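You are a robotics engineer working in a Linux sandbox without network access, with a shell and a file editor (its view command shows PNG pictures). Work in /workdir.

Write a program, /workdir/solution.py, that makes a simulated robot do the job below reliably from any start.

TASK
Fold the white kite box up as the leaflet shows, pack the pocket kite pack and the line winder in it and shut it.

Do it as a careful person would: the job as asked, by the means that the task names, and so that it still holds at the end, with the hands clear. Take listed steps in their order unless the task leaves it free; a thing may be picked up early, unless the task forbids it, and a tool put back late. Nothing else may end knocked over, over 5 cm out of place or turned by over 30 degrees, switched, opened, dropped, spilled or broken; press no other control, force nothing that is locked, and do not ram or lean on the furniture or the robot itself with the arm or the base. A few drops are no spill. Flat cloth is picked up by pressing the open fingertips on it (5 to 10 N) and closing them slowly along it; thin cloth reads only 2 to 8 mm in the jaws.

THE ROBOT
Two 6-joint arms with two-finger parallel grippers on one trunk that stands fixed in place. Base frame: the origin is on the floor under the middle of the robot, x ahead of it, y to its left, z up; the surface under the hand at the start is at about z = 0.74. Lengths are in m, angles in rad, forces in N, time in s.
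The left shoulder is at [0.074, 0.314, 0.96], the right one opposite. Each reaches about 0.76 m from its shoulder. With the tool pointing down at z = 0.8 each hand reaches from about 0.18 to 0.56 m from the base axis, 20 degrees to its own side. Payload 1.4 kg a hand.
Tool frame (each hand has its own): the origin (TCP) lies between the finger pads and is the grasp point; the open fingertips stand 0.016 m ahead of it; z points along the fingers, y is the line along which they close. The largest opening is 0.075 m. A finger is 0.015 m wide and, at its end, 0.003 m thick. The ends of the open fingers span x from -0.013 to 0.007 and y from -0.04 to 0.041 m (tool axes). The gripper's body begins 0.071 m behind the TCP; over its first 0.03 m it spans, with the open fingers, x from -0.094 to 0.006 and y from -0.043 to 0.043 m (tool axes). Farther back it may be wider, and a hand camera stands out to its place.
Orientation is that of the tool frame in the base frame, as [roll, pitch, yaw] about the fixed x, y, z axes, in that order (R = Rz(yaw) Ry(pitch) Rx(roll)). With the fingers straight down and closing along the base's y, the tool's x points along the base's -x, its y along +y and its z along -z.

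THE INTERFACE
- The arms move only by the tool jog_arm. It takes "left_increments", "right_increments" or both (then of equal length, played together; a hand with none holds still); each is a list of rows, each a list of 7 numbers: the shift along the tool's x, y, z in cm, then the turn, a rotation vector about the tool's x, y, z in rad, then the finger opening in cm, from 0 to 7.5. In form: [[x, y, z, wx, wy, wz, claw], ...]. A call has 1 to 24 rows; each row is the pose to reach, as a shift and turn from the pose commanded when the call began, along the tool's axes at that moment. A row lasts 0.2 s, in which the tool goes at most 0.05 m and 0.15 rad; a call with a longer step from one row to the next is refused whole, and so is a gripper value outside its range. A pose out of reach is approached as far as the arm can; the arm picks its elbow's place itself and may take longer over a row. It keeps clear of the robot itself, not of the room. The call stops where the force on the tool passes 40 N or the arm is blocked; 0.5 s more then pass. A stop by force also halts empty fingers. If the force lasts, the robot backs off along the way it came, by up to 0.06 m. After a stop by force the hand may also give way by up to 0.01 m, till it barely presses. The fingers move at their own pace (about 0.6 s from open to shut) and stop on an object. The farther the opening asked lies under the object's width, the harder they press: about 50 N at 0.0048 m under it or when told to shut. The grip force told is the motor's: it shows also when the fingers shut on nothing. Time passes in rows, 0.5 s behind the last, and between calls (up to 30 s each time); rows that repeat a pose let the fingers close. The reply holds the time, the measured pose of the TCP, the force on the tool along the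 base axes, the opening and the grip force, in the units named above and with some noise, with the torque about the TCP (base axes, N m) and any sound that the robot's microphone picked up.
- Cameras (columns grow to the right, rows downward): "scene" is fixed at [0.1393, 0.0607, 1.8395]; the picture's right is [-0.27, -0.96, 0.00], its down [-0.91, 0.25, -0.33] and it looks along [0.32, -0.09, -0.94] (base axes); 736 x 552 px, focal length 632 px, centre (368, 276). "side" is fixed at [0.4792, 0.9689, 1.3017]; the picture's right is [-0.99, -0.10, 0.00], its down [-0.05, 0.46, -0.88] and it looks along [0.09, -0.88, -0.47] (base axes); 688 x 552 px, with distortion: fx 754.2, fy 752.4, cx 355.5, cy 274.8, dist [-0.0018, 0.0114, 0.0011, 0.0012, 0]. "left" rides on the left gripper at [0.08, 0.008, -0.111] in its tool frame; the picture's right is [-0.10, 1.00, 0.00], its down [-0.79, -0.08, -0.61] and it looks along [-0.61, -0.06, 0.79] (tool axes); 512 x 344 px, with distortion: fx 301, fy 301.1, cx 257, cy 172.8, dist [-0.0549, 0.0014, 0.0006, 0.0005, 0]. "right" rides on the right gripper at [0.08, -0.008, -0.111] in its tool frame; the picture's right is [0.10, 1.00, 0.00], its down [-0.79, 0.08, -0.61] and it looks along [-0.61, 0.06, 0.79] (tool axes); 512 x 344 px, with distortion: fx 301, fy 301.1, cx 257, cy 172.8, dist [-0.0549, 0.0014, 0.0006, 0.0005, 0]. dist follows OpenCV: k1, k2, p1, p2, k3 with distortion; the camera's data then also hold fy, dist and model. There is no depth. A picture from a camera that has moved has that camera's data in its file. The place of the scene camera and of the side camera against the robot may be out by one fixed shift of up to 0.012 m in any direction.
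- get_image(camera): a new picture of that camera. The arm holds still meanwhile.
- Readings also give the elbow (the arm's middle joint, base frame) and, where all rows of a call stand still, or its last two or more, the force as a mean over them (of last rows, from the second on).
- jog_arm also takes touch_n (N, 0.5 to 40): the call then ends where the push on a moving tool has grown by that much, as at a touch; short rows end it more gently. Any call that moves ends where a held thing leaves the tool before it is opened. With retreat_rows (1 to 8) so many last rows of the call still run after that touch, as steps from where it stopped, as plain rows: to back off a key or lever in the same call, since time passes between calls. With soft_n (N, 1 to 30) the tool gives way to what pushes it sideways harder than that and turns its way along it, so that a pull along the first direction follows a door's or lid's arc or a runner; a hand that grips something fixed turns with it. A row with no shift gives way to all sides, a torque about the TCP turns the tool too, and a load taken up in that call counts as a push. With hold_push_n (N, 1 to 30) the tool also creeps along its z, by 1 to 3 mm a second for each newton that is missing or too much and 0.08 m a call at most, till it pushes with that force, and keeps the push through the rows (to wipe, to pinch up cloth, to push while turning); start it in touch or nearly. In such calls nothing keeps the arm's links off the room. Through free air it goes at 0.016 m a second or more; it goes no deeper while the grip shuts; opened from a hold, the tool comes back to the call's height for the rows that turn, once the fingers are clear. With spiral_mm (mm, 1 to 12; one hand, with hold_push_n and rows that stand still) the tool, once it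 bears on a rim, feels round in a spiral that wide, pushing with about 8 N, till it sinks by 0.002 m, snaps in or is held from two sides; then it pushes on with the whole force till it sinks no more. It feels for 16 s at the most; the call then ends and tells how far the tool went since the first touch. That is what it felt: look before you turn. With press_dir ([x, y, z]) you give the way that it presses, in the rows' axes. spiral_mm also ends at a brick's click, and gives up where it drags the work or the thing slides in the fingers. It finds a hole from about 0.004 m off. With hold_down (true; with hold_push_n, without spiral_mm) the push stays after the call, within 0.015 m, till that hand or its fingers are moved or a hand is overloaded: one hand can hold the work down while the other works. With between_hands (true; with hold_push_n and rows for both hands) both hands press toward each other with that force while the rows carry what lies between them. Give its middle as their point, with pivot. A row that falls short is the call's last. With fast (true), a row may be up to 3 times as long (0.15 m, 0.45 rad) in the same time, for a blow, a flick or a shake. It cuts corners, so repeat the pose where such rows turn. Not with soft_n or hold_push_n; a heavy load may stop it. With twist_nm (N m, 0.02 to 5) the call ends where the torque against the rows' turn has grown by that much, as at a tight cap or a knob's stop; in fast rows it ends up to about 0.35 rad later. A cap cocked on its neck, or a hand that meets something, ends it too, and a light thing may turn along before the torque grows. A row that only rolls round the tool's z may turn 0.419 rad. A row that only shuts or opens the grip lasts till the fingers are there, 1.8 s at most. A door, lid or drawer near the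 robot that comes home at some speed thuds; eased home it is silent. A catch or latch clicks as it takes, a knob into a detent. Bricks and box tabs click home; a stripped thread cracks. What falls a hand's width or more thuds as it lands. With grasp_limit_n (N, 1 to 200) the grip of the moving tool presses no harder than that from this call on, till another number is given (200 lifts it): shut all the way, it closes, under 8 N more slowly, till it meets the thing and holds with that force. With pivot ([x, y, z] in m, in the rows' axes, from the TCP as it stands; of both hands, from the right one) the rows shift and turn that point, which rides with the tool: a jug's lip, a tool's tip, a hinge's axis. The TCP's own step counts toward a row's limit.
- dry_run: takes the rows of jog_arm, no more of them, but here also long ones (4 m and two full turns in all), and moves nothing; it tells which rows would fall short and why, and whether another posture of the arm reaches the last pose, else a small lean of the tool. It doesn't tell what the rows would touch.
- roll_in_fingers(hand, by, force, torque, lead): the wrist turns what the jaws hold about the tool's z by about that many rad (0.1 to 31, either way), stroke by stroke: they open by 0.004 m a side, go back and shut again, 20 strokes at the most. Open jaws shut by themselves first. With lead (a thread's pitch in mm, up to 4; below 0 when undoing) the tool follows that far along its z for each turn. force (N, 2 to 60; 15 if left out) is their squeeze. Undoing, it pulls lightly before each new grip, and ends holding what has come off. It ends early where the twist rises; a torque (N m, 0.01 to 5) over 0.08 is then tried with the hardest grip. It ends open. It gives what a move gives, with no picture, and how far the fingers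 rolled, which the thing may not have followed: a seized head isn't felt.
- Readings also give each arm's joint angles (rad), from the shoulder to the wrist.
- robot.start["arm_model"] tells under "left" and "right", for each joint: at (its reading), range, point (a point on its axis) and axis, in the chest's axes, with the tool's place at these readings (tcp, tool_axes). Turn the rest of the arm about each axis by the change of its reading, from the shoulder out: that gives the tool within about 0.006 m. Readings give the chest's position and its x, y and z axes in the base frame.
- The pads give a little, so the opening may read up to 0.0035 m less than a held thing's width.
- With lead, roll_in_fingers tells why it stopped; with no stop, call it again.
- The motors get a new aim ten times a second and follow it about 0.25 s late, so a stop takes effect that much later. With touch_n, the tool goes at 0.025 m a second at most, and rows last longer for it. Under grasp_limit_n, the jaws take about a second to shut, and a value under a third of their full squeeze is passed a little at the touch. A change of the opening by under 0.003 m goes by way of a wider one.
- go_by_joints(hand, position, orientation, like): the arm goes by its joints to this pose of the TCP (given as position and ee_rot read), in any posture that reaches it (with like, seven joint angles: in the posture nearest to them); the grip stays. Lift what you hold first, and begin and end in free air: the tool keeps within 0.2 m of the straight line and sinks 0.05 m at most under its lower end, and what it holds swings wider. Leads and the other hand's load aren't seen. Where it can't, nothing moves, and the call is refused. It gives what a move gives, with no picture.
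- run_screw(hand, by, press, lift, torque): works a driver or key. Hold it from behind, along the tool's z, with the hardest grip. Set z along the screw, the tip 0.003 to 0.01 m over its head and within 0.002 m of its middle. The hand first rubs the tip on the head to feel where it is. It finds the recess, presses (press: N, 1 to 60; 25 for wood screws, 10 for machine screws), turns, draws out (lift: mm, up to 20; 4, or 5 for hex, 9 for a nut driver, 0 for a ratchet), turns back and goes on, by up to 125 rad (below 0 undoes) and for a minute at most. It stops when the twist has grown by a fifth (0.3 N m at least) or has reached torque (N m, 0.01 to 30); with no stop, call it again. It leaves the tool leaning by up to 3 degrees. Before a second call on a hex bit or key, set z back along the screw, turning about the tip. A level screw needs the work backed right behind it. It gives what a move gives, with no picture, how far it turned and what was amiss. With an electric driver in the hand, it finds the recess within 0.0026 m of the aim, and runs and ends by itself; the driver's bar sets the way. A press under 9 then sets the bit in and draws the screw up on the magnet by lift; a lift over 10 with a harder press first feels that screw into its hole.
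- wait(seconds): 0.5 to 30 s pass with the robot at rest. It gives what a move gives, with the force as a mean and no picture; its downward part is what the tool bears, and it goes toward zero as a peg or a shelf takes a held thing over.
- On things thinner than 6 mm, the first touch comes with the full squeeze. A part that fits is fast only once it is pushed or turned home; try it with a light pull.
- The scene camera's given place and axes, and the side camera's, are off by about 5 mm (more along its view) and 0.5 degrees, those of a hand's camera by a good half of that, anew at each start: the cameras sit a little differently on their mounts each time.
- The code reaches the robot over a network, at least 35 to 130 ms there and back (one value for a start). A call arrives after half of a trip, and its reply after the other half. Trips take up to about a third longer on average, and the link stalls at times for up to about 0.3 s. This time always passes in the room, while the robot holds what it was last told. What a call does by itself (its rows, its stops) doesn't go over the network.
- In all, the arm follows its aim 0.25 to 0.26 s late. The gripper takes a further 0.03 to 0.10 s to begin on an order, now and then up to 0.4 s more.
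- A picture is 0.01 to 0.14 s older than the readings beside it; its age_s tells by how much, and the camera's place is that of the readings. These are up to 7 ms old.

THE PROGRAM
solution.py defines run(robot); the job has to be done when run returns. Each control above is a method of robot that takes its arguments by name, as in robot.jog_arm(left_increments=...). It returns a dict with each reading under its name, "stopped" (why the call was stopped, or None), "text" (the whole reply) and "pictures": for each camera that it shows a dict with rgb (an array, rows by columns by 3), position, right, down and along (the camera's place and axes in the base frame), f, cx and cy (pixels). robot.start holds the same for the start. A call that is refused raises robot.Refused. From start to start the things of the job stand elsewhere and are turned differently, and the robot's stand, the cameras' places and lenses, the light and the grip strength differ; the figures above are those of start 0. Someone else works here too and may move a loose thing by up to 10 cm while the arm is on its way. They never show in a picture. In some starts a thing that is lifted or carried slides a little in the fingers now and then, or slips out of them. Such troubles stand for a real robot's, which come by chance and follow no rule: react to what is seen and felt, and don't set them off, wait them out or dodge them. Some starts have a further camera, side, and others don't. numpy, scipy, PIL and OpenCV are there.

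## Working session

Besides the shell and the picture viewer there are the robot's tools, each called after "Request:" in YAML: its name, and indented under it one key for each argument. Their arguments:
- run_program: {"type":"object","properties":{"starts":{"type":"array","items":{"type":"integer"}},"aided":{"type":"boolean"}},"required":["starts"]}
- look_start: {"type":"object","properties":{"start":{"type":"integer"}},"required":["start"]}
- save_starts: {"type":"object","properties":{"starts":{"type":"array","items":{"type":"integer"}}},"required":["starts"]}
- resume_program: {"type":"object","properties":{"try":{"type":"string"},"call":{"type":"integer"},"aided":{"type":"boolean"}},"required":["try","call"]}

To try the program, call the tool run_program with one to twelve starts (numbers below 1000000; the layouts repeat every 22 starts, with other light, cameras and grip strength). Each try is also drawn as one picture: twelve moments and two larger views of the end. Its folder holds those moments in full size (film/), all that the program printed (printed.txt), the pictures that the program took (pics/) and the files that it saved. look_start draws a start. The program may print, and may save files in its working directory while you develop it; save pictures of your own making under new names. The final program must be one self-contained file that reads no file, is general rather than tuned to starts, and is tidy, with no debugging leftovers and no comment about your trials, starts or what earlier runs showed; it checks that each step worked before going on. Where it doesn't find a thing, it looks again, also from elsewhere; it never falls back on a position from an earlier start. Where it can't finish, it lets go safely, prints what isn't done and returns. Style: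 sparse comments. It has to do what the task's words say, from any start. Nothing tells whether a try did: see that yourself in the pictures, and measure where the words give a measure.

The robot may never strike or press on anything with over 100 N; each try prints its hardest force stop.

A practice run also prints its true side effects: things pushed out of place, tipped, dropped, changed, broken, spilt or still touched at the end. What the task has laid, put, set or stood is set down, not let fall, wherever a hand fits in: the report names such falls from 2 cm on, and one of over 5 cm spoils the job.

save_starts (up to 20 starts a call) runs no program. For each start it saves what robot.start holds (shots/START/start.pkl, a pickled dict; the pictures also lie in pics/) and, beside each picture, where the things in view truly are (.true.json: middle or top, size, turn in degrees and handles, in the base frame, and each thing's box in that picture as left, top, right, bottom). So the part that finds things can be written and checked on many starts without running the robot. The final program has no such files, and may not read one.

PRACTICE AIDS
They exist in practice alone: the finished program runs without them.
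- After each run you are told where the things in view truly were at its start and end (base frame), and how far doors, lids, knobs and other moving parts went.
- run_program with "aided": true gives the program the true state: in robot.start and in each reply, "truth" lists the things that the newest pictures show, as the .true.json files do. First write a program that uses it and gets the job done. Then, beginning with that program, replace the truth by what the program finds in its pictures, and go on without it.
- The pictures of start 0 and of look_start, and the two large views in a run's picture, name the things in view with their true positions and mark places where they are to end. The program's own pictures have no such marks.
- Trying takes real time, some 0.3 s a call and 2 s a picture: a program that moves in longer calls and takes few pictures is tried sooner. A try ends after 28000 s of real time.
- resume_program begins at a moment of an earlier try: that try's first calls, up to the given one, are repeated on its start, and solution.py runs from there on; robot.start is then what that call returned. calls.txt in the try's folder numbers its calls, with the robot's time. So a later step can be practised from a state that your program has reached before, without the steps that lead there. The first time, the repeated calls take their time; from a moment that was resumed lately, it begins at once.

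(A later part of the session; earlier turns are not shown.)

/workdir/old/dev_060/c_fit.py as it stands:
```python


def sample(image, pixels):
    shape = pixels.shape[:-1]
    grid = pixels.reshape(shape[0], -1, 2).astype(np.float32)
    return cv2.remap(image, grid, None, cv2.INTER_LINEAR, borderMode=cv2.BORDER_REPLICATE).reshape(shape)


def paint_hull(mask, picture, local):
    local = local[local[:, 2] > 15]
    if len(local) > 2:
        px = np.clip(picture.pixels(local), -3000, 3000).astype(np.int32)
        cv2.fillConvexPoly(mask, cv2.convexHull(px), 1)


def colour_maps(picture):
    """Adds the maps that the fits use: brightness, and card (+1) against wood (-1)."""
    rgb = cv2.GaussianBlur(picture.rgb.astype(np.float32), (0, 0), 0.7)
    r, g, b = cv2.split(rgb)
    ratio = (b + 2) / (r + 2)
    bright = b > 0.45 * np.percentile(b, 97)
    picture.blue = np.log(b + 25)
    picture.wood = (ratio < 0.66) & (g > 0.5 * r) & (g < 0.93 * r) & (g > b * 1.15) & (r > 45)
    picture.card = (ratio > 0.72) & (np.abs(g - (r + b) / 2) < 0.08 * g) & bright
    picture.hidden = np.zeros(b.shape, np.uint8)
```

```bash
cd /workdir && cat dev/c_fit.py
```

```text
def sample(image, pixels):
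    if not pixels.size:
        return np.zeros(pixels.shape[:-1], image.dtype)
    grid = pixels.reshape(len(pixels), -1, 2).astype(np.float32)
    return cv2.remap(image, grid, None, cv2.INTER_LINEAR).reshape(pixels.shape[:-1])


class View:
    """A picture, its camera's pose, and maps of what is card, what is red and what the robot hides."""

    def __init__(self, data):
        self.T = pose(frame(data["along"], data["right"]), 1000 * np.array(data["position"]))
        self.f = vec(data["f"], data.get("fy", data["f"]))
        self.centre = vec(data["cx"], data["cy"]) - 0.5
        self.dist = np.array(data.get("dist", np.zeros(5)), float)
        r, g, b = cv2.split(cv2.GaussianBlur(np.asarray(data["rgb"], np.float32), (0, 0), 0.6) + 6)
        warm, cool = np.log(r / g), np.log(b / r)
        wood = (warm > 0.15) & (warm < 0.6) & (cool < -0.55) & (r > 60)
        if wood.sum() < 500:
            wood = cool <= np.percentile(cool, 5)
        lit = np.clip(4 * r / np.median(r[wood]) - 1.2, 0, 1)
        self.card = np.clip((cool - np.median(cool[wood]) - 0.45) / 0.2, -1, 1) * lit
        red = (r + b - 2 * g) / (r + g + b)
        self.red = np.clip((red - np.median(red[wood]) / 2 - 0.04) / 0.07, 0, 1) * lit
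        self.blue = b + 14
        self.free = np.zeros(b.shape, np.float32)
        self.free[2:-2, 2:-2] = 1

    def pixels(self, local):
        """Pixels of points given in the camera's own frame."""
        xy = np.clip(local[..., :2] / np.maximum(local[..., 2:], 1.0), -8, 8)
        k1, k2, p1, p2, k3 = self.dist
        x, y = xy[..., 0], xy[..., 1]
        r2 = np.minimum(x * x + y * y, 2.0)
        gain = 1 + r2 * (k1 + r2 * (k2 + r2 * k3))
        out = np.stack([x * gain + 2 * p1 * x * y + p2 * (r2 + 2 * x * x),
                        y * gain + p1 * (r2 + 2 * y * y) + 2 * p2 * x * y], -1)
        return out * self.f + self.centre

    def project(self, points):
        return self.pixels(apply(inverse(self.T), points))

    def hide(self, points, border=0):
        local = apply(inverse(self.T), points)
        if (local[:, 2] > 15).sum() > 2:
            hull = cv2.convexHull(self.pixels(local[local[:, 2] > 15]).astype(np.int32))
            cv2.fillConvexPoly(self.free, hull, 0)
            cv2.polylines(self.free, [hull], True, 0, 2 * border + 1)

    def from_above(self, maps, middle, size, step):
        """Maps resampled on a level grid round a point; also gives the grid."""
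        xs, ys = (np.arange(-s, s + 1e-6, step) for s in size)
        grid = middle + np.stack([*np.meshgrid(xs, ys, indexing="ij"), np.zeros((len(xs), len(ys)))], -1)
        pixels = self.project(grid)
        return [sample(m * self.free, pixels) for m in maps], grid

    def edges(self, poses, chosen=slice(None)):
        """Edges that run from light card to dark: rim index, point, direction to the dark, and whether on the outline."""
        index, eye = np.arange(len(RIM_PANEL))[chosen], self.T[:3, 3]
        T = np.array(poses)[RIM_PANEL[index]]
        point, out = (np.einsum("nij,nj->ni", T[:, :3, :3], a[index]) for a in (RIM_POINT, RIM_NORMAL))
        point += T[:, :3, 3]
        depth = np.linalg.norm(eye - point, axis=1, keepdims=True)
        face, cut = (((eye - point) * a).sum(1, keepdims=True) / depth for a in (T[:, :3, 2], out))
        front = np.sign(face) * T[:, :3, 2]
        away = (out * np.abs(face) - front * cut) / np.hypot(face, cut)
        pixel = depth / self.f[0]
        inner, outer = first_hit(poses, eye, np.vstack([point - (1 + pixel) * away, point + (2 + 2 * pixel) * away])).reshape(2, -1)
        seen = np.minimum(inner, outer) > 1 - (5 + 3 * pixel[:, 0]) / depth[:, 0] / np.maximum(np.abs(face[:, 0]), 0.25)
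        dark = (RIM_ACROSS[index] < 0) & (cut[:, 0] > 0.4) & ~RIM_SLOT[index]
        near = seen & np.isfinite(inner) & (np.isinf(outer) | dark | (RIM_SLOT[index] & (np.abs(face[:, 0]) > 0.6)))
        far = seen & dark & np.isfinite(outer)
        return (np.r_[index[near], index[far]], np.vstack([(point + HALF * front)[near], (point - HALF * front)[far]]),
                np.vstack([away[near], -away[far]]), np.r_[(np.isinf(outer) & ~RIM_SLOT[index])[near], np.zeros(far.sum(), bool)])

    def drops(self, points, away, reach):
        """How sharply the blue falls along each direction, by offset in pixels; also the pixels to a mm."""
        pixels = self.project(points)
        direction = self.project(points + away) - pixels
        scale = np.linalg.norm(direction, axis=1) + 1e-6
        offsets = np.arange(-reach - 1, reach + 1.01, 0.5)
        line = pixels[:, None] + offsets[:, None] * (direction / scale[:, None])[:, None]
        blue = sample(self.blue, line) + 1
        drop = (blue[:, :-4] - blue[:, 4:]) / np.maximum(blue[:, :-4], blue[:, 4:])
        usable = (sample(self.free, line) > 0.99).all(1) & (apply(inverse(self.T), points)[:, 2] > 40)
        return offsets[2:-2], drop, scale, usable

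    def matches(self, poses, reach, chosen):
        """Edges found in the picture: rim index, response to a twist (pixels), offset (pixels), share found."""
        index, points, away, _ = self.edges(poses, chosen)
        offsets, drop, scale, usable = self.drops(points, away, reach)
        rows = np.arange(len(index))
        best = np.clip((np.minimum(drop, 0.3 + 0.2 * drop) * (1 - 0.4 * (offsets / reach) ** 2)).argmax(1), 1, len(offsets) - 2)
        before, peak, after = (drop[rows, best + k] for k in (-1, 0, 1))
        offset = offsets[best] + np.clip(0.25 * (after - before) / np.maximum(2 * peak - before - after, 1e-3), -0.5, 0.5)
        found = usable & (peak > 0.12)
        twist = np.hstack([np.cross(points, away), away]) * scale[:, None]
        return index[found], twist[found], offset[found], index[usable]


def twist_of(point, axis):
    """Twist of a turn by one degree."""
    return np.radians(np.r_[axis, np.cross(point, axis)])


def shifted(T, x):
    """T moved by three turns (degrees) and three shifts in its own frame."""
    return T @ pose(rotvec(np.radians(x[:3])), x[3:])


def own_twists(T):
    return np.array([twist_of(T[:3, 3], a) for a in T[:3, :3].T] + [np.r_[0, 0, 0, a] for a in T[:3, :3].T]).T


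def fit(views, box, slack, camera_slack, reaches, chosen=slice(None)):
    """Fits the box and the cameras to the pictures' edges. slack gives the spread of what may change: "turn" and
    "shift" of the box, creases by name. Returns the box, the matrix of certainty and the edges that agree."""
    names = [name for name in slack if name in PANELS]
    spread = np.r_[slack.get("turn", 1e-3), [slack.get("shift", 1e-3)] * 2, [slack[n] for n in names],
                   np.tile(np.repeat(camera_slack, 3), len(views))]
    x, first, homes, count = np.zeros(len(spread)), box, [view.T for view in views], 3 + len(names)
    for reach in reaches:
        poses = box.poses()
        twists = np.column_stack([own_twists(box.T)[:, 2:5]] + [twist_of(C[:3, 3], C[:3, 0]) for C in map(box.crease, names)])
        rows, offsets, used, tried = [], [], [], []
        for k, view in enumerate(views):
            index, twist, offset, usable = view.matches(poses, reach, chosen)
            J = np.zeros((len(index), len(x)))
            J[:, :count] = twist @ twists * np.array([RIM_MOVED[n][index] for n in ["base"] * 3 + names]).T
            J[:, count + 6 * k:count + 6 * k + 6] = -twist @ own_twists(view.T)
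            for store, value in zip((rows, offsets, used, tried), (J, offset, index, usable)):
                store.append(value)
        J, offset, step = np.vstack(rows), np.concatenate(offsets), np.zeros(len(x))
        for tolerance in reach / 5 * vec(3, 2, 1, 1):
            weight = 0.5 / (1 + ((offset - J @ step) / tolerance) ** 2) ** 2 / max(1, reach / 4) ** 2
            certainty = J.T @ (weight[:, None] * J) + np.diag(spread ** -2)
            step = np.linalg.solve(certainty, J.T @ (weight * offset) - x / spread ** 2)
        x += step
        box = Box(shifted(first.T, np.r_[0, 0, x[:3], 0]), first.bent({n: first.angle(n) + d for n, d in zip(names, x[3:])}).angles)
        for view, home, move in zip(views, homes, x[count:].reshape(-1, 6)):
            view.T = shifted(home, move)
    agree = np.concatenate(used)[np.abs(offset - J @ step) < 1.3]
    return box, certainty, [np.bincount(RIM_PANEL[a], minlength=len(NAMES)) for a in (agree, np.concatenate(tried))]


def aim_camera(view, box):
    """Finds the camera's pose from the flat blank. Returns how certain it is, or None."""
    index, points, away, keep = view.edges(box.poses())
    keep &= np.arange(len(index)) % 2 == 0
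    gap = np.linalg.norm(points[keep] - view.T[:3, 3], axis=1, keepdims=True) / 70
    card = cv2.GaussianBlur(view.card * view.free, (0, 0), 2)
    turns = Rotation.from_rotvec(np.radians(list(product(np.arange(-10, 10.1), np.arange(-10, 10.1), (-6, -3, 0, 3, 6))))).as_matrix()
    inner, outer = (sample(card, view.pixels(apply(inverse(view.T), points[keep] + s * gap * away[keep]) @ turns)).sum(1) for s in (-1, 1))
    view.T = view.T @ pose(turns[(inner - outer).argmax()])
    _, certainty, (agree, tried) = fit([view], box, {}, (20, 50), (14, 10, 6, 4, 3, 3))
    return certainty[3:, 3:] if agree.sum() > max(80, 0.55 * tried.sum()) else None


def search(view, box, shift, spin, chosen=slice(None)):
    """Slides and turns the box till its outline parts card from wood best."""
    _, points, away, outline = view.edges(box.poses(), chosen)
    step = max(4.0, shift / 12)
    stride = max(1, outline.sum() // 120)
    points, away = points[outline][::stride], away[outline][::stride]
    card = cv2.GaussianBlur(view.card * view.free, (0, 0), step / 4)
    shifts = np.array([(x, y, 0) for x, y in product(np.arange(-shift, shift + 0.1, step), repeat=2)])
    best = (-np.inf, box)
    for angle in np.arange(-spin, spin + 0.1, step / 2):
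        T = about(box.T[:3, 3], EZ, angle)
        inner, outer = (sample(card, view.project(apply(T, points + s * step * away) + shifts[:, None])).sum(1) for s in (-1, 1))
        score = (inner - outer) * (1 - 0.1 * np.linalg.norm(shifts, axis=1) / shift - 0.1 * abs(angle) / spin)
        if score.max() > best[0]:
            best = (score.max(), Box(pose(None, shifts[score.argmax()]) @ T @ box.T, box.angles))
    return best[1]


def support(views, box, chosen):
    """How clearly the pictures show these edges where the box would have them."""
    poses, total = box.poses(), 0.0
    for view in views:
        _, points, away, outline = view.edges(poses, chosen)
        _, drop, scale, usable = view.drops(points, away, 2)
        inner, outer = (sample(view.card, view.project(points + s * away / scale[:, None])) for s in (-3, 4))
        colour = np.minimum(inner, 0) - 0.5 * outline * np.maximum(outer, 0)
        total += (usable * (np.minimum(drop.max(1), 0.35) / 0.35 - 0.4 + 0.6 * colour)).sum()
    return total


def scan(views, box, name, low, high):
    """The angle of one crease that the pictures bear out best."""
    C = inverse(box.crease(name))
    lever = max(np.linalg.norm(apply(C @ T, np.c_[o, np.zeros(len(o))])[:, 1:], axis=1).max()
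                for n, T, o in zip(NAMES, box.poses(), OUTLINES) if n in carried(name))
    angles = np.arange(low, high, np.clip(260 / lever, 1.5, 4))
    scores = [support(views, box.bent({name: a}), RIM_MOVED[name]) - 0.03 * abs(a - box.angle(name)) for a in angles]
    return box.bent({name: angles[np.argmax(scores)]})


def track(views, box, ranges, shift=24, spin=8):
    """Follows the box after a stroke; ranges names the creases that it has worked, with the angles they may have."""
    steady = ~np.any([RIM_MOVED[name] for name in ranges] + [RIM_PANEL < 0], 0)
    box = search(views[0], box, shift, spin)
    loose = {name: 5 for name in NAMES[1:] if abs(box.angle(name)) > 3}
    box = fit(views, box, {"turn": 3, "shift": 6, **{n: 6 for n in loose if n in ("front", "back", "lid") and n not in ranges}},
              (0.03, 0.2), (8, 5), steady)[0]
    for name, (low, high) in ranges.items():
        box = scan(views, box, name, low, high)
    slack = {"turn": 2, "shift": 4, **loose, **{name: 4 for name in ranges}}
    box, _, (agree, tried) = fit(views, box, slack, (0.1, 0.6), (6, 4, 3, 3))
    return box, agree.sum() / (tried.sum() + 20)


def match_shape(maps, grid, paint, radius, yaws):
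    """Place and turn at which the weights that paint gives for (u, v) fit the maps best, and how well (1 = fully)."""
    step = grid[1, 0, 0] - grid[0, 0, 0]
    count = int(radius / step)
    x, y = np.meshgrid(*[step * np.arange(-count, count + 1)] * 2, indexing="ij")
    best = (-np.inf, None)
    for yaw in yaws:
        weights = paint(x * cosd(yaw) + y * sind(yaw), y * cosd(yaw) - x * sind(yaw))
        parts = [cv2.matchTemplate(m, w.astype(np.float32), cv2.TM_CCORR) for m, w in zip(maps, weights)]
        score = 0.6 * np.min(parts, 0) + 0.4 * np.mean(parts, 0)
        i, j = np.unravel_index(score.argmax(), score.shape)
        if score[i, j] > best[0]:
            best = (score[i, j], pose(turn(EZ, yaw), grid[i + count, j + count]))
    return best


def find_blank(view):
    shape = np.zeros((600, 600), np.uint8)
    for outline in OUTLINES:
        cv2.fillPoly(shape, [np.round(outline + (300, 220)).astype(np.int32)], 1)
    core, halo = (f(shape, np.ones((37, 37), np.uint8)) for f in (cv2.erode, cv2.dilate))
    bands = ((shape - core) / (shape - core).sum() - (halo - shape) / (halo - shape).sum()).astype(np.float32) * 25 / 2
    maps, grid = view.from_above([view.card], vec(480, 50, TABLE + 3), (500, 750), 5)
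    score, T = match_shape(maps, grid, lambda u, v: [sample(bands, np.stack([u + 300, v + 300], -1))], 280, range(0, 360, 5))
    return Box(T @ pose(None, (0, -80, -3))) if score > 0.4 else None


PACK, WINDER = "pocket kite pack", "line winder"
SIZES = {PACK: vec(130, 46, 19), WINDER: vec(116, 44, 17)}


def find_thing(view, name, middle, size, step, yaws, on_card=False):
    """The pack is half red and half white; the winder is white between red ends."""
    length, width, _ = SIZES[name] / 2

    def paint(u, v):
        def patch(low, high, half):
            return np.clip(np.minimum(np.minimum(u - low, high - u), half - np.abs(v)) / step + 0.5, 0, 1)

        if name == PACK:
            parts = patch(-length, 0, width), patch(0, length / 2, width), patch(length / 2, length, width)
        else:
            parts = patch(-44, 44, 18.5), patch(-length, -46, width), patch(46, length, width)
        ring = patch(-length - 9, length + 9, width + 9) - patch(-length, length, width)
        return [part / part.sum() - ring / ring.sum() * (k > 0 or not on_card) for k, part in enumerate(parts)]

    maps = np.maximum(view.card, 0) * (1 - view.red), view.red, view.red
    maps, grid = view.from_above(maps, middle, np.add(size, 82), step)
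    return match_shape(maps, grid, paint, 82, yaws)
```

```bash
cd /workdir && ls runs | tail -14; sed -n '/state2/,$p' runs/068_start1/log.txt | cut -c1-200 | head -50; sed -n '/state2/,$p' runs/068_start5/log.txt | cut -c1-200 | head -30; nproc
```

```text
063_start16
063_start3
064_start0
065_start3
066_start0
067_start0
068_start1
068_start2
068_start4
068_start5
068_start6
068_start7
068_start8
068_start9
== state2 at call 151: raise the front wall (cpu 19)
160   tipped [438, 72] 158 tilt 51 front=84 back=51 o+=2 o-=2
      l tip [ 47.1   9.7 112.5] aim [ 45.   14.1 117. ] F [-0.4  1.7  0.3] w 2.7
      r tip [-29.4  67.7   6.3] aim [-30.   69.5   5. ] F [ -2.   -4.  -16.7] w 0.0
172 raise_back [441, 43] 163 tilt 21 e[-2, 1]+0 front=87(+8) back=21(-21) o-=1 q0.52
  TRACKFAIL front back
181   pushed [442, 47] 163 
      l tip [  34.9 -164.1   87.5] aim [  34.6 -163.4   87.9] F [0. 0. 0.] w 0.0
      r tip [39.5 35.3  5.5] aim [35.  10.6 26.3] F [ -0.7  -3.8 -10.7] w 0.0
188 raise_back [441, 43] 163 tilt 22 e[-2, 1]+0 back=22(+66) be-=0(-12) q0.00
  TRACKFAIL be- back
200   pushed [430, 9] 172 
      l tip [  30.4 -118.    86.7] aim [  30.  -116.2   87.9] F [-0.2 -0.   0. ] w 0.0
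      r tip [41.4 37.2  5.6] aim [35.  10.6 26.3] F [ -1.   -3.9 -10.9] w 0.0
207 raise_back [430, 7] 172 tilt 20 e[9, 37]-9 back=20(+67) be+=0(-12) be-=0(-12) q0.00
  TRACKFAIL be+ be- back T
218   pushed [431, 15] 171 front=85 back=139 be+=-5 o+=0 be-=-5
      l tip [  30.5 -117.9   84.8] aim [  30.  -116.2   87.9] F [ 0.4 -0.2  1.1] w 0.0
      r tip [34.6 30.9 22. ] aim [35.  10.6 26.3] F [ -0.1  -4.4 -14.7] w 0.0
225 raise_back [438, 83] -173 e[-2, -2]-1 back=80 be+=-1 q0.80
== state3 at call 225: raise the back wall (cpu 28)
238 square_up [413, 28] -115 e[-2, 0]-0 be-=-1 q0.86
250 square_up [401, 1] -90 e[-2, -1]-0  q0.87
== state4 at call 250: turn the box (cpu 31)
FAILED 258 Trouble("a pose is out of the right hand's reach") ['fold_ears:1602', 'fold_ear:1194', 'new:1763', 'travel:828']
    [401, 1] -90 front=80 back=76 fe+=86
== state2 at call 165: raise the front wall (cpu 21)
174   tipped [437, 66] 157 tilt 51 front=85 back=51 o+=2 o-=2
      l tip [ 52.3   8.  110.9] aim [ 45.   14.3 116.8] F [-0.3  1.5  0. ] w 2.4
      r tip [-28.2  68.5   6.4] aim [-30.   69.5   5. ] F [ -2.2  -4.8 -17.9] w 0.0
186 raise_back [445, 30] 162 tilt 22 e[-4, 7]-0 front=87(+10) back=22(-22) o-=0 q0.52
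  TRACKFAIL back front
195   pushed [447, 34] 162 
      l tip [  48.2 -171.1   87.7] aim [  43.7 -168.7   87.9] F [-0.2 -0.  -0.1] w 0.0
      r tip [41.5 37.1  5.7] aim [35.  10.6 26.3] F [ -1.1  -4.3 -11.9] w 0.0
202 raise_back [446, 30] 162 tilt 22 e[-5, 7]-0 back=22(+65) be-=0(-12) q0.00
  TRACKFAIL back be-
214   pushed [438, -4] 169 
      l tip [  34.3 -117.8   86.7] aim [  30.  -116.2   87.9] F [-0.2 -0.1 -0.1] w 0.0
      r tip [42.5 39.6  5.5] aim [35.  10.6 26.3] F [ -1.   -4.4 -11.5] w 0.0
221 raise_back [437, -8] 169 tilt 21 e[4, 45]-7 back=21(+66) be+=0(-12) be-=0(-12) q0.00
  TRACKFAIL back be- be+ T
232   pushed [445, 151] 174 back=64 tuck=-77 o+=0
      l tip [  34.7 -119.4   84. ] aim [  30.  -116.2   87.9] F [ 1.6 -0.5  2.4] w 0.0
      r tip [45.1 34.7  2.7] aim [35.  10.6 26.3] F [-1.1 -2.9 -9.4] w 0.0
239 raise_back [462, -37] 161 e[-6, 6]-0 back=61 tuck=-63(+63) fe+=-10 q0.74
  TRACKFAIL tuck
250   pushed [510, 110] 160 front=83 back=67 tuck=-83
      l tip [  34.7 -118.4   84.7] aim [  30.  -116.2   87.9] F [-0.7  0.1  0.1] w 0.0
      r tip [43.1 36.6  2.6] aim [35.  10.6 26.3] F [ -1.3  -3.9 -10.4] w 0.0
257 raise_back [479, -85] 148 e[-6, 5]-0 back=63 tuck=-67(-2) q0.81
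FAILED 257 Trouble("a pose is out of the left hand's reach") ['raise_back:1571', 'hold:1103', 'new:1763', 'travel:828']
    [479, -85] 148 
2
```

```bash
cd /workdir && ls old runs/063_start16 | head -40; sed -n '/state4/,$p' runs/063_start16/log.txt | cut -c1-200; sed -n '/state4/,$p' runs/063_start11/log.txt | cut -c1-200
```

```text
old:
dev_060
dev_068
x_dev_old.py

runs/063_start16:
calls.txt
film
film.png
log.txt
looks.pkl
pics
printed.txt
solution.py
start.pkl
state1.pkl
state2.pkl
state3.pkl
state4.pkl
state5.pkl
state6.pkl
state7.pkl
== state4 at call 227: turn the box (cpu 24)
229   off hold l [ 0.1 -0.4 -0.1] 59 81
234   off fold_ear r [-1.3 -1.9 -0.1] 94 109
244 fold_ears [390, 2] -90 e[6, -1]-0 fe+=89 be+=-6(+6) be-=-6(+6) q0.79
246   off hold l [-1.1 -0.8  0.2] 57 80
251   off fold_ear r [-1.2 -1.3  2. ] 54 103
260 fold_ears [388, 3] -91 e[7, -1]+0 be-=-6(+6) q0.82
262   off hold l [-0.3 -0.2 -0.1] 81 91
267   off fold_ear r [-1.6  2.4  3.4] 76 99
276 fold_ears [387, 5] -92 e[6, -1]+0 be-=-6(+6) q0.84
278   off hold l [-0.2 -0.3 -0.1] 81 90
283   off fold_ear r [ 0.1 -5.8  1.2] 83 114
292 fold_ears [387, 5] -92 e[6, -2]+0 be+=90(+8) be-=-6(+6) q0.83
  TRACKFAIL be+
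294   off hold r [ 2.  -0.2  0.3] 78 146
299   off fold_ear l [ 1.4 -0.9 -0.1] 91 103
309 fold_ears [387, 5] -92 e[6, -1]+0 fe-=88(+8) be-=-6(+6) q0.82
  TRACKFAIL fe-
311   off hold r [2.3 0.1 0.5] 76 147
316   off fold_ear l [ 1.  -1.3  0.7] 53 94
325 fold_ears [387, 5] -92 e[6, -1]+0 be-=86 q0.85
== state5 at call 325: fold the ears in (cpu 30)
327   off stand_wall l [ 0.6 -0.2 -0.3] 197 312
337 stand_walls [386, 4] -92 e[6, -1]-0  q0.84
339   off stand_wall l [ 0.2 -1.6  0.5] 115 141
349 stand_walls [386, 3] -91 e[7, -1]+0  q0.81
== state6 at call 349: stand the long walls up (cpu 32)
351   off scoop r [-0.8 -0.3 -0.1] 91 120
367 fold_side [385, -1] -91 e[6, -1]-0 i+=12 q0.80
369   off hold l [ 0.8  0.  -0.5] 112 199
373   off roll_side r [-1.1 -1.7  0. ] 123 229
380   off stand_wall l [ 2.7 -0.2  0.5] 103 158
  NOTE 393 roll_side heard: click, click
402 fold_side [383, 0] -91 e[5, -1]-0 fe+=90(-7) be+=90(+6) o+=90(-2) t+=80(+3) i+=99(-2) q0.70
== state7 at call 402: fold the right side wall (cpu 34)
404   off scoop l [ 0.6 -0.5 -1. ] 88 113
420 fold_side [382, 4] -91 e[6, 0]-0 fe+=90(-9) be+=90(+6) i+=99(-3) i-=12 q0.67
  TRACKFAIL fe+
422   off hold r [ 0.9 -1.1  0.3] 118 283
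426   off roll_side l [-0.6 -0.1  0.5] 79 167
FAILED 449 Trouble('a side wall does not click home') ['<lambda>:1643', 'fold_side:1593']
    [383, 6] -91 front=86 fe-=90 be-=90 o-=90 t-=69 i-=109
== state4 at call 213: turn the box (cpu 24)
215   off hold l [ 1.4  0.1 -0.7] 55 65
220   off fold_ear r [-1.4 -1.9  0.8] 97 116
230 fold_ears [403, 5] -90 e[-4, -5]-0 fe+=88(+2) be+=-5(+5) be-=-5(+5) q0.74
232   off hold l [ 1.1 -0.2 -0.3] 50 65
237   off fold_ear r [-1.2 -0.7  2. ] 49 92
246 fold_ears [403, 5] -90 e[-4, -4]-0 be+=84(+17) be-=-5(+5) q0.74
  TRACKFAIL be+
248   off hold r [2.4 0.2 1.4] 78 150
253   off fold_ear l [ 1.7 -0.8 -0.7] 97 109
263 fold_ears [403, 5] -90 e[-4, -4]-0 fe-=87 be-=-5(+5) q0.79
265   off hold r [ 2.9 -0.5  2.7] 76 151
270   off fold_ear l [ 1.4 -0.4  0.5] 50 94
279 fold_ears [403, 5] -90 e[-4, -4]-0 be-=87(+9) q0.79
  TRACKFAIL be-
== state5 at call 279: fold the ears in (cpu 28)
281   off stand_wall l [ 1.  -0.1 -0.7] 199 309
291 stand_walls [406, 3] -90 e[-4, -4]-0  q0.83
293   off stand_wall r [ 0.1 -0.2  0.6] 127 302
303 stand_walls [425, 14] -86 e[-5, -4]-1 fe+=86 q0.78
305   off stand_wall l [ 0.5 -1.   0.5] 110 136
315 stand_walls [427, 14] -85 e[-4, -4]-1  q0.81
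== state6 at call 315: stand the long walls up (cpu 30)
317   off scoop r [-0.6 -1.6  0.9] 84 105
333 fold_side [427, 9] -85 e[-5, -4]-1 fe+=88 i+=10 q0.77
335   off scoop r [-0.  -1.5  0.7] 77 105
351 fold_side [426, 5] -85 e[-4, -5]-1 i+=22 q0.76
353   off hold l [ 0.9  0.4 -0.6] 110 199
357   off roll_side r [-0.2 -0.3  1.7] 96 174
364   off stand_wall l [ 1.6 -0.4  0.6] 104 153
  NOTE 370 roll_side stopped in row 5 (right hand): the held thing left the tool; the commanded pose is now the measured one
FAILED 388 Trouble('a side wall does not click home') ['<lambda>:1642', 'fold_side:1593']
    [434, 5] -81 front=85 o+=52 t+=31 i+=76
```

```bash
cd /workdir && for s in 2 4 6 7 8 9; do echo "-- $s"; sed -n '/state1/,$p' runs/068_start$s/log.txt | grep -v ' l tip' | cut -c1-150 | head -22 | grep -v TRACKFAIL | grep -A1 -E 'raise_front|pushed.*back=1' | grep -v '^--'; done
```

```text
-- 2
110 raise_front [444, 89] 163 e[-11, 4]+0 front=27 q0.91
123 raise_front [451, 94] 163 e[-11, 4]+1 front=87 fe+=-12 fe-=-12 q0.91
== state2 at call 123: raise the front wall (cpu 19)
188   pushed [449, 5] 174 back=140 be+=-6 be-=-6
      r tip [35.3 19.9 27.6] aim [35.  10.6 26.3] F [ -1.4  -4.3 -16.3] w 0.0
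-- 4
143 raise_front [431, 81] 155 e[-2, 3]+0 front=28 q0.90
156 raise_front [437, 84] 155 e[-2, 3]+0 front=87 fe+=-13 fe-=-13 q0.86
== state2 at call 156: raise the front wall (cpu 22)
-- 6
135 raise_front [427, 90] 164 e[-2, 2]-0 front=32 q0.93
148 raise_front [431, 89] 164 e[-3, 1]+0 front=87 fe+=-13 fe-=-13 q0.90
== state2 at call 148: raise the front wall (cpu 21)
213   pushed [433, -2] 175 front=86 back=136 be+=-2 be-=-2
      r tip [39.5 38.  14.4] aim [35.  10.6 26.3] F [ -1.1  -4.8 -13.1] w 0.0
-- 7
167 raise_front [426, 92] 163 e[-3, 1]+1 front=32 q0.86
180 raise_front [429, 93] 163 e[-3, 0]+0 front=87 fe+=-13 fe-=-13 q0.84
== state2 at call 180: raise the front wall (cpu 21)
245   pushed [429, 9] 173 back=136 be+=-2 o+=0 be-=-2
      r tip [39.5 41.6 14.8] aim [35.  10.6 26.3] F [ -0.4  -4.5 -13. ] w 0.0
-- 8
119 raise_front [424, 82] 161 e[3, -1]-0 front=29 q0.89
132 raise_front [429, 85] 161 e[3, 0]-0 front=87 fe+=-12 fe-=-12 q0.89
== state2 at call 132: raise the front wall (cpu 20)
199   pushed [427, -5] 171 back=141 be+=-8 o+=0 be-=-8
      r tip [32.9 21.4 32. ] aim [35.  10.6 26.3] F [ -0.   -5.1 -17.6] w 0.0
-- 9
121 raise_front [443, 81] 163 e[-5, 2]-0 front=28 q0.91
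134 raise_front [451, 84] 163 e[-5, 2]-0 front=87 fe+=-12 fe-=-12 q0.90
== state2 at call 134: raise the front wall (cpu 20)
```

```bash
cd /workdir && awk '/def stand_wall\(/,/def drag_plan/' runs/063_start16/solution.py; awk '/def fold_ears\(/,/def pack\(/' runs/063_start16/solution.py; awk '/def fold_ear\(/,/def hold_base/' runs/063_start16/solution.py
```

```text
    def stand_wall(self, arm, wall, side, end=92.0):
        """Pinches an ear that is folded in and draws its wall upright by it."""
        C, first = self.box.crease(wall), self.box.angle(wall)
        along, lean = (90 * side, 35) if wall == "back" else (-90 * side, -24)

        def step(angle, opening=0):
            point = along * EX + 18 * ray(angle) + 40 * ray(angle + 90)
            out = ray(angle + lean)
            return placed(C, point, frame(-out, ray(angle + lean + (90 if wall == "back" else -90))), opening)

        self.travel(arm, backed(step(first).T, 65), 28)
        self.move({arm: [step(first, 28)]}, 70)
        self.move({arm: [step(first)]}, rest=5, grasp_limit_n=35)
        self.move({arm: [step(a) for a in np.linspace(first, end, 4)[1:]]}, 30, rest=2)

    def let_go(self, arm, opening=28, distance=70):
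        T = arm.aim.T
        self.move({arm: [Step(T, opening)]}, rest=3)
        self.move({arm: [Step(backed(T, distance))]})

    def roll_side(self, arm, side):
        """Sweeps a side wall up; one finger rolls its inner wall over the ears while the other backs it."""
        C, mate = self.box.crease(("outer", side), -6), self.other(arm)

        def step(point, elevation, opening=0.0, lean=29.0, force=(0, 0, 0)):
            return placed(C, point, tilted(elevation, side, lean * side), opening, force, side * opening / 2)

        def face(outer, top, inner, radius):
            slope = outer + top + inner
            return 59 * ray(outer) + 6.8 * ray(outer + top) + radius * ray(slope) + 3 * ray(slope - 90), ray(slope + 90)

        def push(shape, force, *hand):
            point, normal = face(*shape)
            return step(point, *hand, force=force * normal)

        def span(shape, backing):
            point, gap = face(*shape)[0], vec(0, *backing) - face(*shape)[0]
            return step(point, heading(gap[1:]) + 90, np.linalg.norm(gap))

        self.travel(arm, step((0, 150, 22), 40, 0, 0).T, 0)
        self.move({arm: [step((0, y, z), 40, 0, 0) for y, z in ((135, 6), (130, 2), (111, 2))]}, 40)
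        self.move({arm: [push((10, 5, 20, 42), 1, 40, 0, 0), push((25, 8, 22, 34), 1, 42, 0, 5)]}, 60)
        self.move({arm: [Step(arm.aim.T, 64)]}, rest=4)
        self.move({arm: [push((48, 12, 24, 26), 1.5, 44, 64, 12), push((68, 18, 24, 18), 2, 46, 64, 20),
                         push((86, 30, 24, 13), 2.5, 50, 64), push((90, 58, 22, 13), 3, 53, 64)]}, 50)
        if self.box.angle(("outer", -side)) < 30:
            self.unhold(mate)
            self.stand_wall(mate, "back", -side, 87.5)
        self.move({arm: [push((90, top, 22, 12), 4, 55, 60) for top in (75, 90, 105)]}, 20, rest=3)
        self.move({arm: [push((90, 98, 35, 24), 2.5, 56, 52)]}, 30)
        for shape, backing in (((90, 96, 50, 34), (4, 22)), ((90, 94, 62, 39), (2, 20))):
            self.move({arm: [span(shape, backing)]}, 30)
        clicks = self.clicks
        high, low = (step((0, -3.4, z), 90).T for z in (22, 9))
        for gap in (11, 10.3, 11.7, 10.7):
            self.move({arm: [Step(high, arm.width + 3)]}, 30)
            self.move({arm: [Step(high, 0)]}, rest=5, grasp_limit_n=45)
            self.move({arm: [Step(high, 0, -4 * EZ), Step(high, gap, -4 * EZ), Step(low, gap)]}, 20, rest=2)
            if self.clicks >= clicks + 2:
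                break
        latched = self.clicks >= clicks + 2
        self.move({arm: [Step(low, 26 if latched else 52)]}, rest=3)
        self.move({arm: [Step(raised(low, 80))]})
        return latched

    def drag_plan(self, goal):
    def fold_ears(self):
        for side, wall in product((1, -1), ("front", "back")):
            name, arm = (wall + " ear", side), self.hand_at(side)
            for attempt in self.attempts(lambda: self.box.angle(name) > 79, "an ear does not stay in"):
                self.hold(self.other(arm), self.box.T @ pose(leaning(90 + side * 90, 70, -1), (-side * 42, -5, 3)))
                self.fold_ear(arm, wall, side, 152 + 4 * attempt)
                self.unhold(self.other(arm))
                self.box = self.box.bent({name: 88})
                self.look({wall: (self.box.angle(wall) - 16, self.box.angle(wall) + 4), name: (0, 115)})

    def stand_walls(self):
        for wall, least in (("front", 84.5), ("back", 80)):
            for side in (-1, 1):
                if self.box.angle(wall) < least:
                    self.stand_wall(self.hand_at(side), wall, side)
                    self.let_go(self.hand_at(side))
                    self.expect(wall, least + 1.5, 66, 96)

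    def fold_side(self, side):
        arm, mate = self.hand_at(side), self.hand_at(-side)
        outer, top, inner = ((part, side) for part in ("outer", "top", "inner"))
        for _ in self.attempts(lambda: self.box.angle(inner) > 12, "an inner wall does not rise"):
            self.scoop(arm, self.box.crease(inner, -15), 56.4, 31, (side,), 22 * side)
            self.expect(inner, 20, 0, 45)
        self.hold_base(mate, -side)
        latched = self.roll_side(arm, side)
        self.let_go(mate) if self.box.angle(("outer", -side)) < 30 else self.unhold(mate)
        if not latched:
            raise Trouble("a side wall does not click home")
        self.box = self.box.bent({outer: 89.5, top: 83, inner: 96.5, "back": 87})
        self.look()

    def pack(self, name, v, lean):
    def fold_ear(self, arm, wall, side, end=152.0):
        """Pushes an ear round with the shut fingers, low down, so that the wall stays as it is."""
        toward, roll, swing = (1, 0, (-10, 0, 18)) if wall == "front" else (-1, -60, (15, -3, -38))
        hinge = vec(90 * side, -(56.5 + 15 * cosd(self.box.angle(wall))) * toward, 16)

        def step(angle, radius=36.0, gap=0.0, push=0.0):
            along, ahead = (vec(side * cosd(a), toward * sind(a), 0) for a in (angle, angle + 90))
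            R = leaning(90 - side * (90 - np.interp(angle, (0, 60, 150), swing)), 50) @ turn(EZ, roll * side)
            gap += HALF + np.abs(ahead @ R) @ vec(7.5, 3, 0)
            return placed(self.box.T, hinge + radius * along - gap * ahead, R, 0, push * ahead)

        first = self.box.angle((wall + " ear", side))
        self.travel(arm, backed(step(first, 42, 12).T, 60), 0)
        self.move({arm: [step(first, 42, 10)] + [step(a, push=1) for a in np.linspace(first + 10, end, 10)]}, 60)
        self.probe("ear")
        self.note(self.robot.wait(seconds=4))
        self.move({arm: [step(a) for a in np.linspace(end, 75, 6)] + [Step(backed(step(70).T, 60))]}, 80)

    def hold_base(self, arm, side):
```

```bash
cd /workdir && ls runs/063_start11/pics | tail -50 | tr '\n' ' '; sed -n '285,312p' runs/063_start11/calls.txt | cut -c1-150; cat dev/sheet.py dev/ed.py dev/t_lib.py
```

```text
319_left.json 319_left.png 327_scene.json 327_scene.png 328_left.json 328_left.png 329_right.json 329_right.png 331_right.json 331_right.png 339_scene.json 339_scene.png 340_left.json 340_left.png 341_right.json 341_right.png 343_left.json 343_left.png 351_scene.json 351_scene.png 352_left.json 352_left.png 353_right.json 353_right.png 355_right.json 355_right.png 369_scene.json 369_scene.png 370_left.json 370_left.png 371_right.json 371_right.png 373_right.json 373_right.png 387_scene.json 387_scene.png 388_left.json 388_left.png 389_right.json 389_right.png 391_left.json 391_left.png 395_right.json 395_right.png 402_left.json 402_left.png 428_scene.json 428_scene.png 429_side.json 429_side.png 285 591.0 s jog_arm
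286 592.5 s jog_arm
287 596.6 s jog_arm
288 597.5 s jog_arm
289 597.7 s get_image
290 597.9 s get_image
291 598.1 s get_image
292 602.7 s jog_arm
293 602.8 s get_image
294 604.6 s jog_arm
295 607.4 s jog_arm
296 609.7 s jog_arm
297 611.4 s jog_arm
298 612.9 s jog_arm
299 613.7 s jog_arm
300 618.2 s jog_arm
301 618.3 s get_image
302 618.5 s get_image
303 618.7 s get_image
304 623.1 s jog_arm
305 623.3 s get_image
306 625.0 s jog_arm
307 627.7 s jog_arm
308 630.0 s jog_arm
309 631.7 s jog_arm
310 633.1 s jog_arm
311 638.1 s jog_arm
312 639.0 s jog_arm
import sys,glob,cv2,numpy as np,os
# usage: sheet.py RUN pattern [cols] [width] [crop l t r b]
run=sys.argv[1]
if run=='last': run=sorted(glob.glob('/workdir/runs/*'),key=lambda p:int(os.path.basename(p).split('_')[0]))[-1]
else: run=sorted(glob.glob('/workdir/runs/'+(run if '_' in run else run.zfill(3)+'_*')))[0]
fs=[]
for pat in sys.argv[2].split(','): fs+=glob.glob(f'{run}/pics/{pat}.png')
fs=sorted(set(fs),key=lambda f:int(os.path.basename(f).split('_')[0]))
cols=int(sys.argv[3]) if len(sys.argv)>3 else 3
W=int(sys.argv[4]) if len(sys.argv)>4 else 512
crop=list(map(int,sys.argv[5:9]))
ims=[]
for f in fs:
    im=cv2.imread(f)
    if crop and ('scene' in f or 'side' in f): im=im[crop[1]:crop[3],crop[0]:crop[2]]
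    im=cv2.resize(im,(W,int(W*im.shape[0]/im.shape[1])),interpolation=cv2.INTER_AREA if W<im.shape[1] else cv2.INTER_CUBIC)
    cv2.putText(im,os.path.basename(f)[:-4],(4,16),0,.55,(0,0,255),2); ims.append(im)
H=max(i.shape[0] for i in ims)
ims=[np.pad(i,((0,H-i.shape[0]),(0,0),(0,0))) for i in ims]
while len(ims)%cols: ims.append(ims[0]*0)
cv2.imwrite('/workdir/v/a.png',np.vstack([np.hstack(ims[i:i+cols]) for i in range(0,len(ims),cols)]))
print(run,len(fs))
def sub(f,a,b,n=1):
    f='/workdir/dev/'+f; s=open(f).read(); assert s.count(a)>=1,(f,a); open(f,'w').write(s.replace(a,b) if n==0 else s.replace(a,b,n))
def fn(f,name,text):
    """replace method/function `name` (or insert before it if text starts with +)"""
    import re
    f='/workdir/dev/'+f; s=open(f).read(); m=re.search(r'^( *)def '+name+r'\(',s,re.M); a=m.start(); ind=len(m.group(1))
    e=re.search(r'\n\n+(?= {0,%d}\S)'%ind,s[a:]); b=a+e.start() if e else len(s.rstrip('\n'))
    if text.startswith('+'): s=s[:a]+text[1:].strip('\n')+'\n\n'+('\n' if ind==0 else '')+s[a:]
    elif text=='': s=s[:a]+s[b:].lstrip('\n')
    else: s=s[:a]+text.strip('\n')+s[b:]
    open(f,'w').write(s)
import pickle,sys,glob
for f in sorted(glob.glob('/workdir/dev/[a-s]_*.py')): exec(open(f).read())
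np.set_printoptions(precision=2,suppress=True,linewidth=170)
st=pickle.load(open('/workdir/shots/11/start.pkl','rb'))
class Fake: start=st
ARM={h:Arm(st,h) for h in HANDS}
L,R=ARM['left'],ARM['right']
def marg(arm,T): return arm.kin.solve(T@inverse(TIP))[1]
def why(arm,T):
    q,m=arm.kin.solve(T@inverse(TIP)); return np.degrees(q).round(),round(m,2)
def box(x,y,yaw,**k): return Box(pose(turn(EZ,yaw),(x,y,740)),k)
def skin(width=0):
    """points on the gripper, fingertip frame"""
    pts=[]
    prof=[(0,-7,8,3),(-35,-30,9,7.5),(-72,-58,9,24),(-91,-94,9,24)]
    for z in np.arange(0,-92,-7.):
        x0,x1,t=[np.interp(-z,[-p[0] for p in prof],[p[i] for p in prof]) for i in (1,2,3)]
        for x in np.linspace(x0,x1,4):
            for s in (1,-1): pts+=[(x,s*(width/2+t),z),(x,s*width/2,z)]
    pts+=[(x,y,z) for x in np.linspace(-94,7,6) for y in np.linspace(-45,45,5) for z in (-86,-115)]
    pts+=[(-44+34*cosd(a),34*sind(a),z) for a in range(0,360,45) for z in (-140,-170,-200,-230)]
    pts+=[(88+x,y,-132+z) for x in (-22,22) for y in (-25,25) for z in (-22,22)]+[(x,0,-140) for x in (10,35,60)]
    return np.array(pts)
def gap(b,T,pts):
    P=apply(T,pts); return min(b.distance(P).min(),P[:,2].min()-740)
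```

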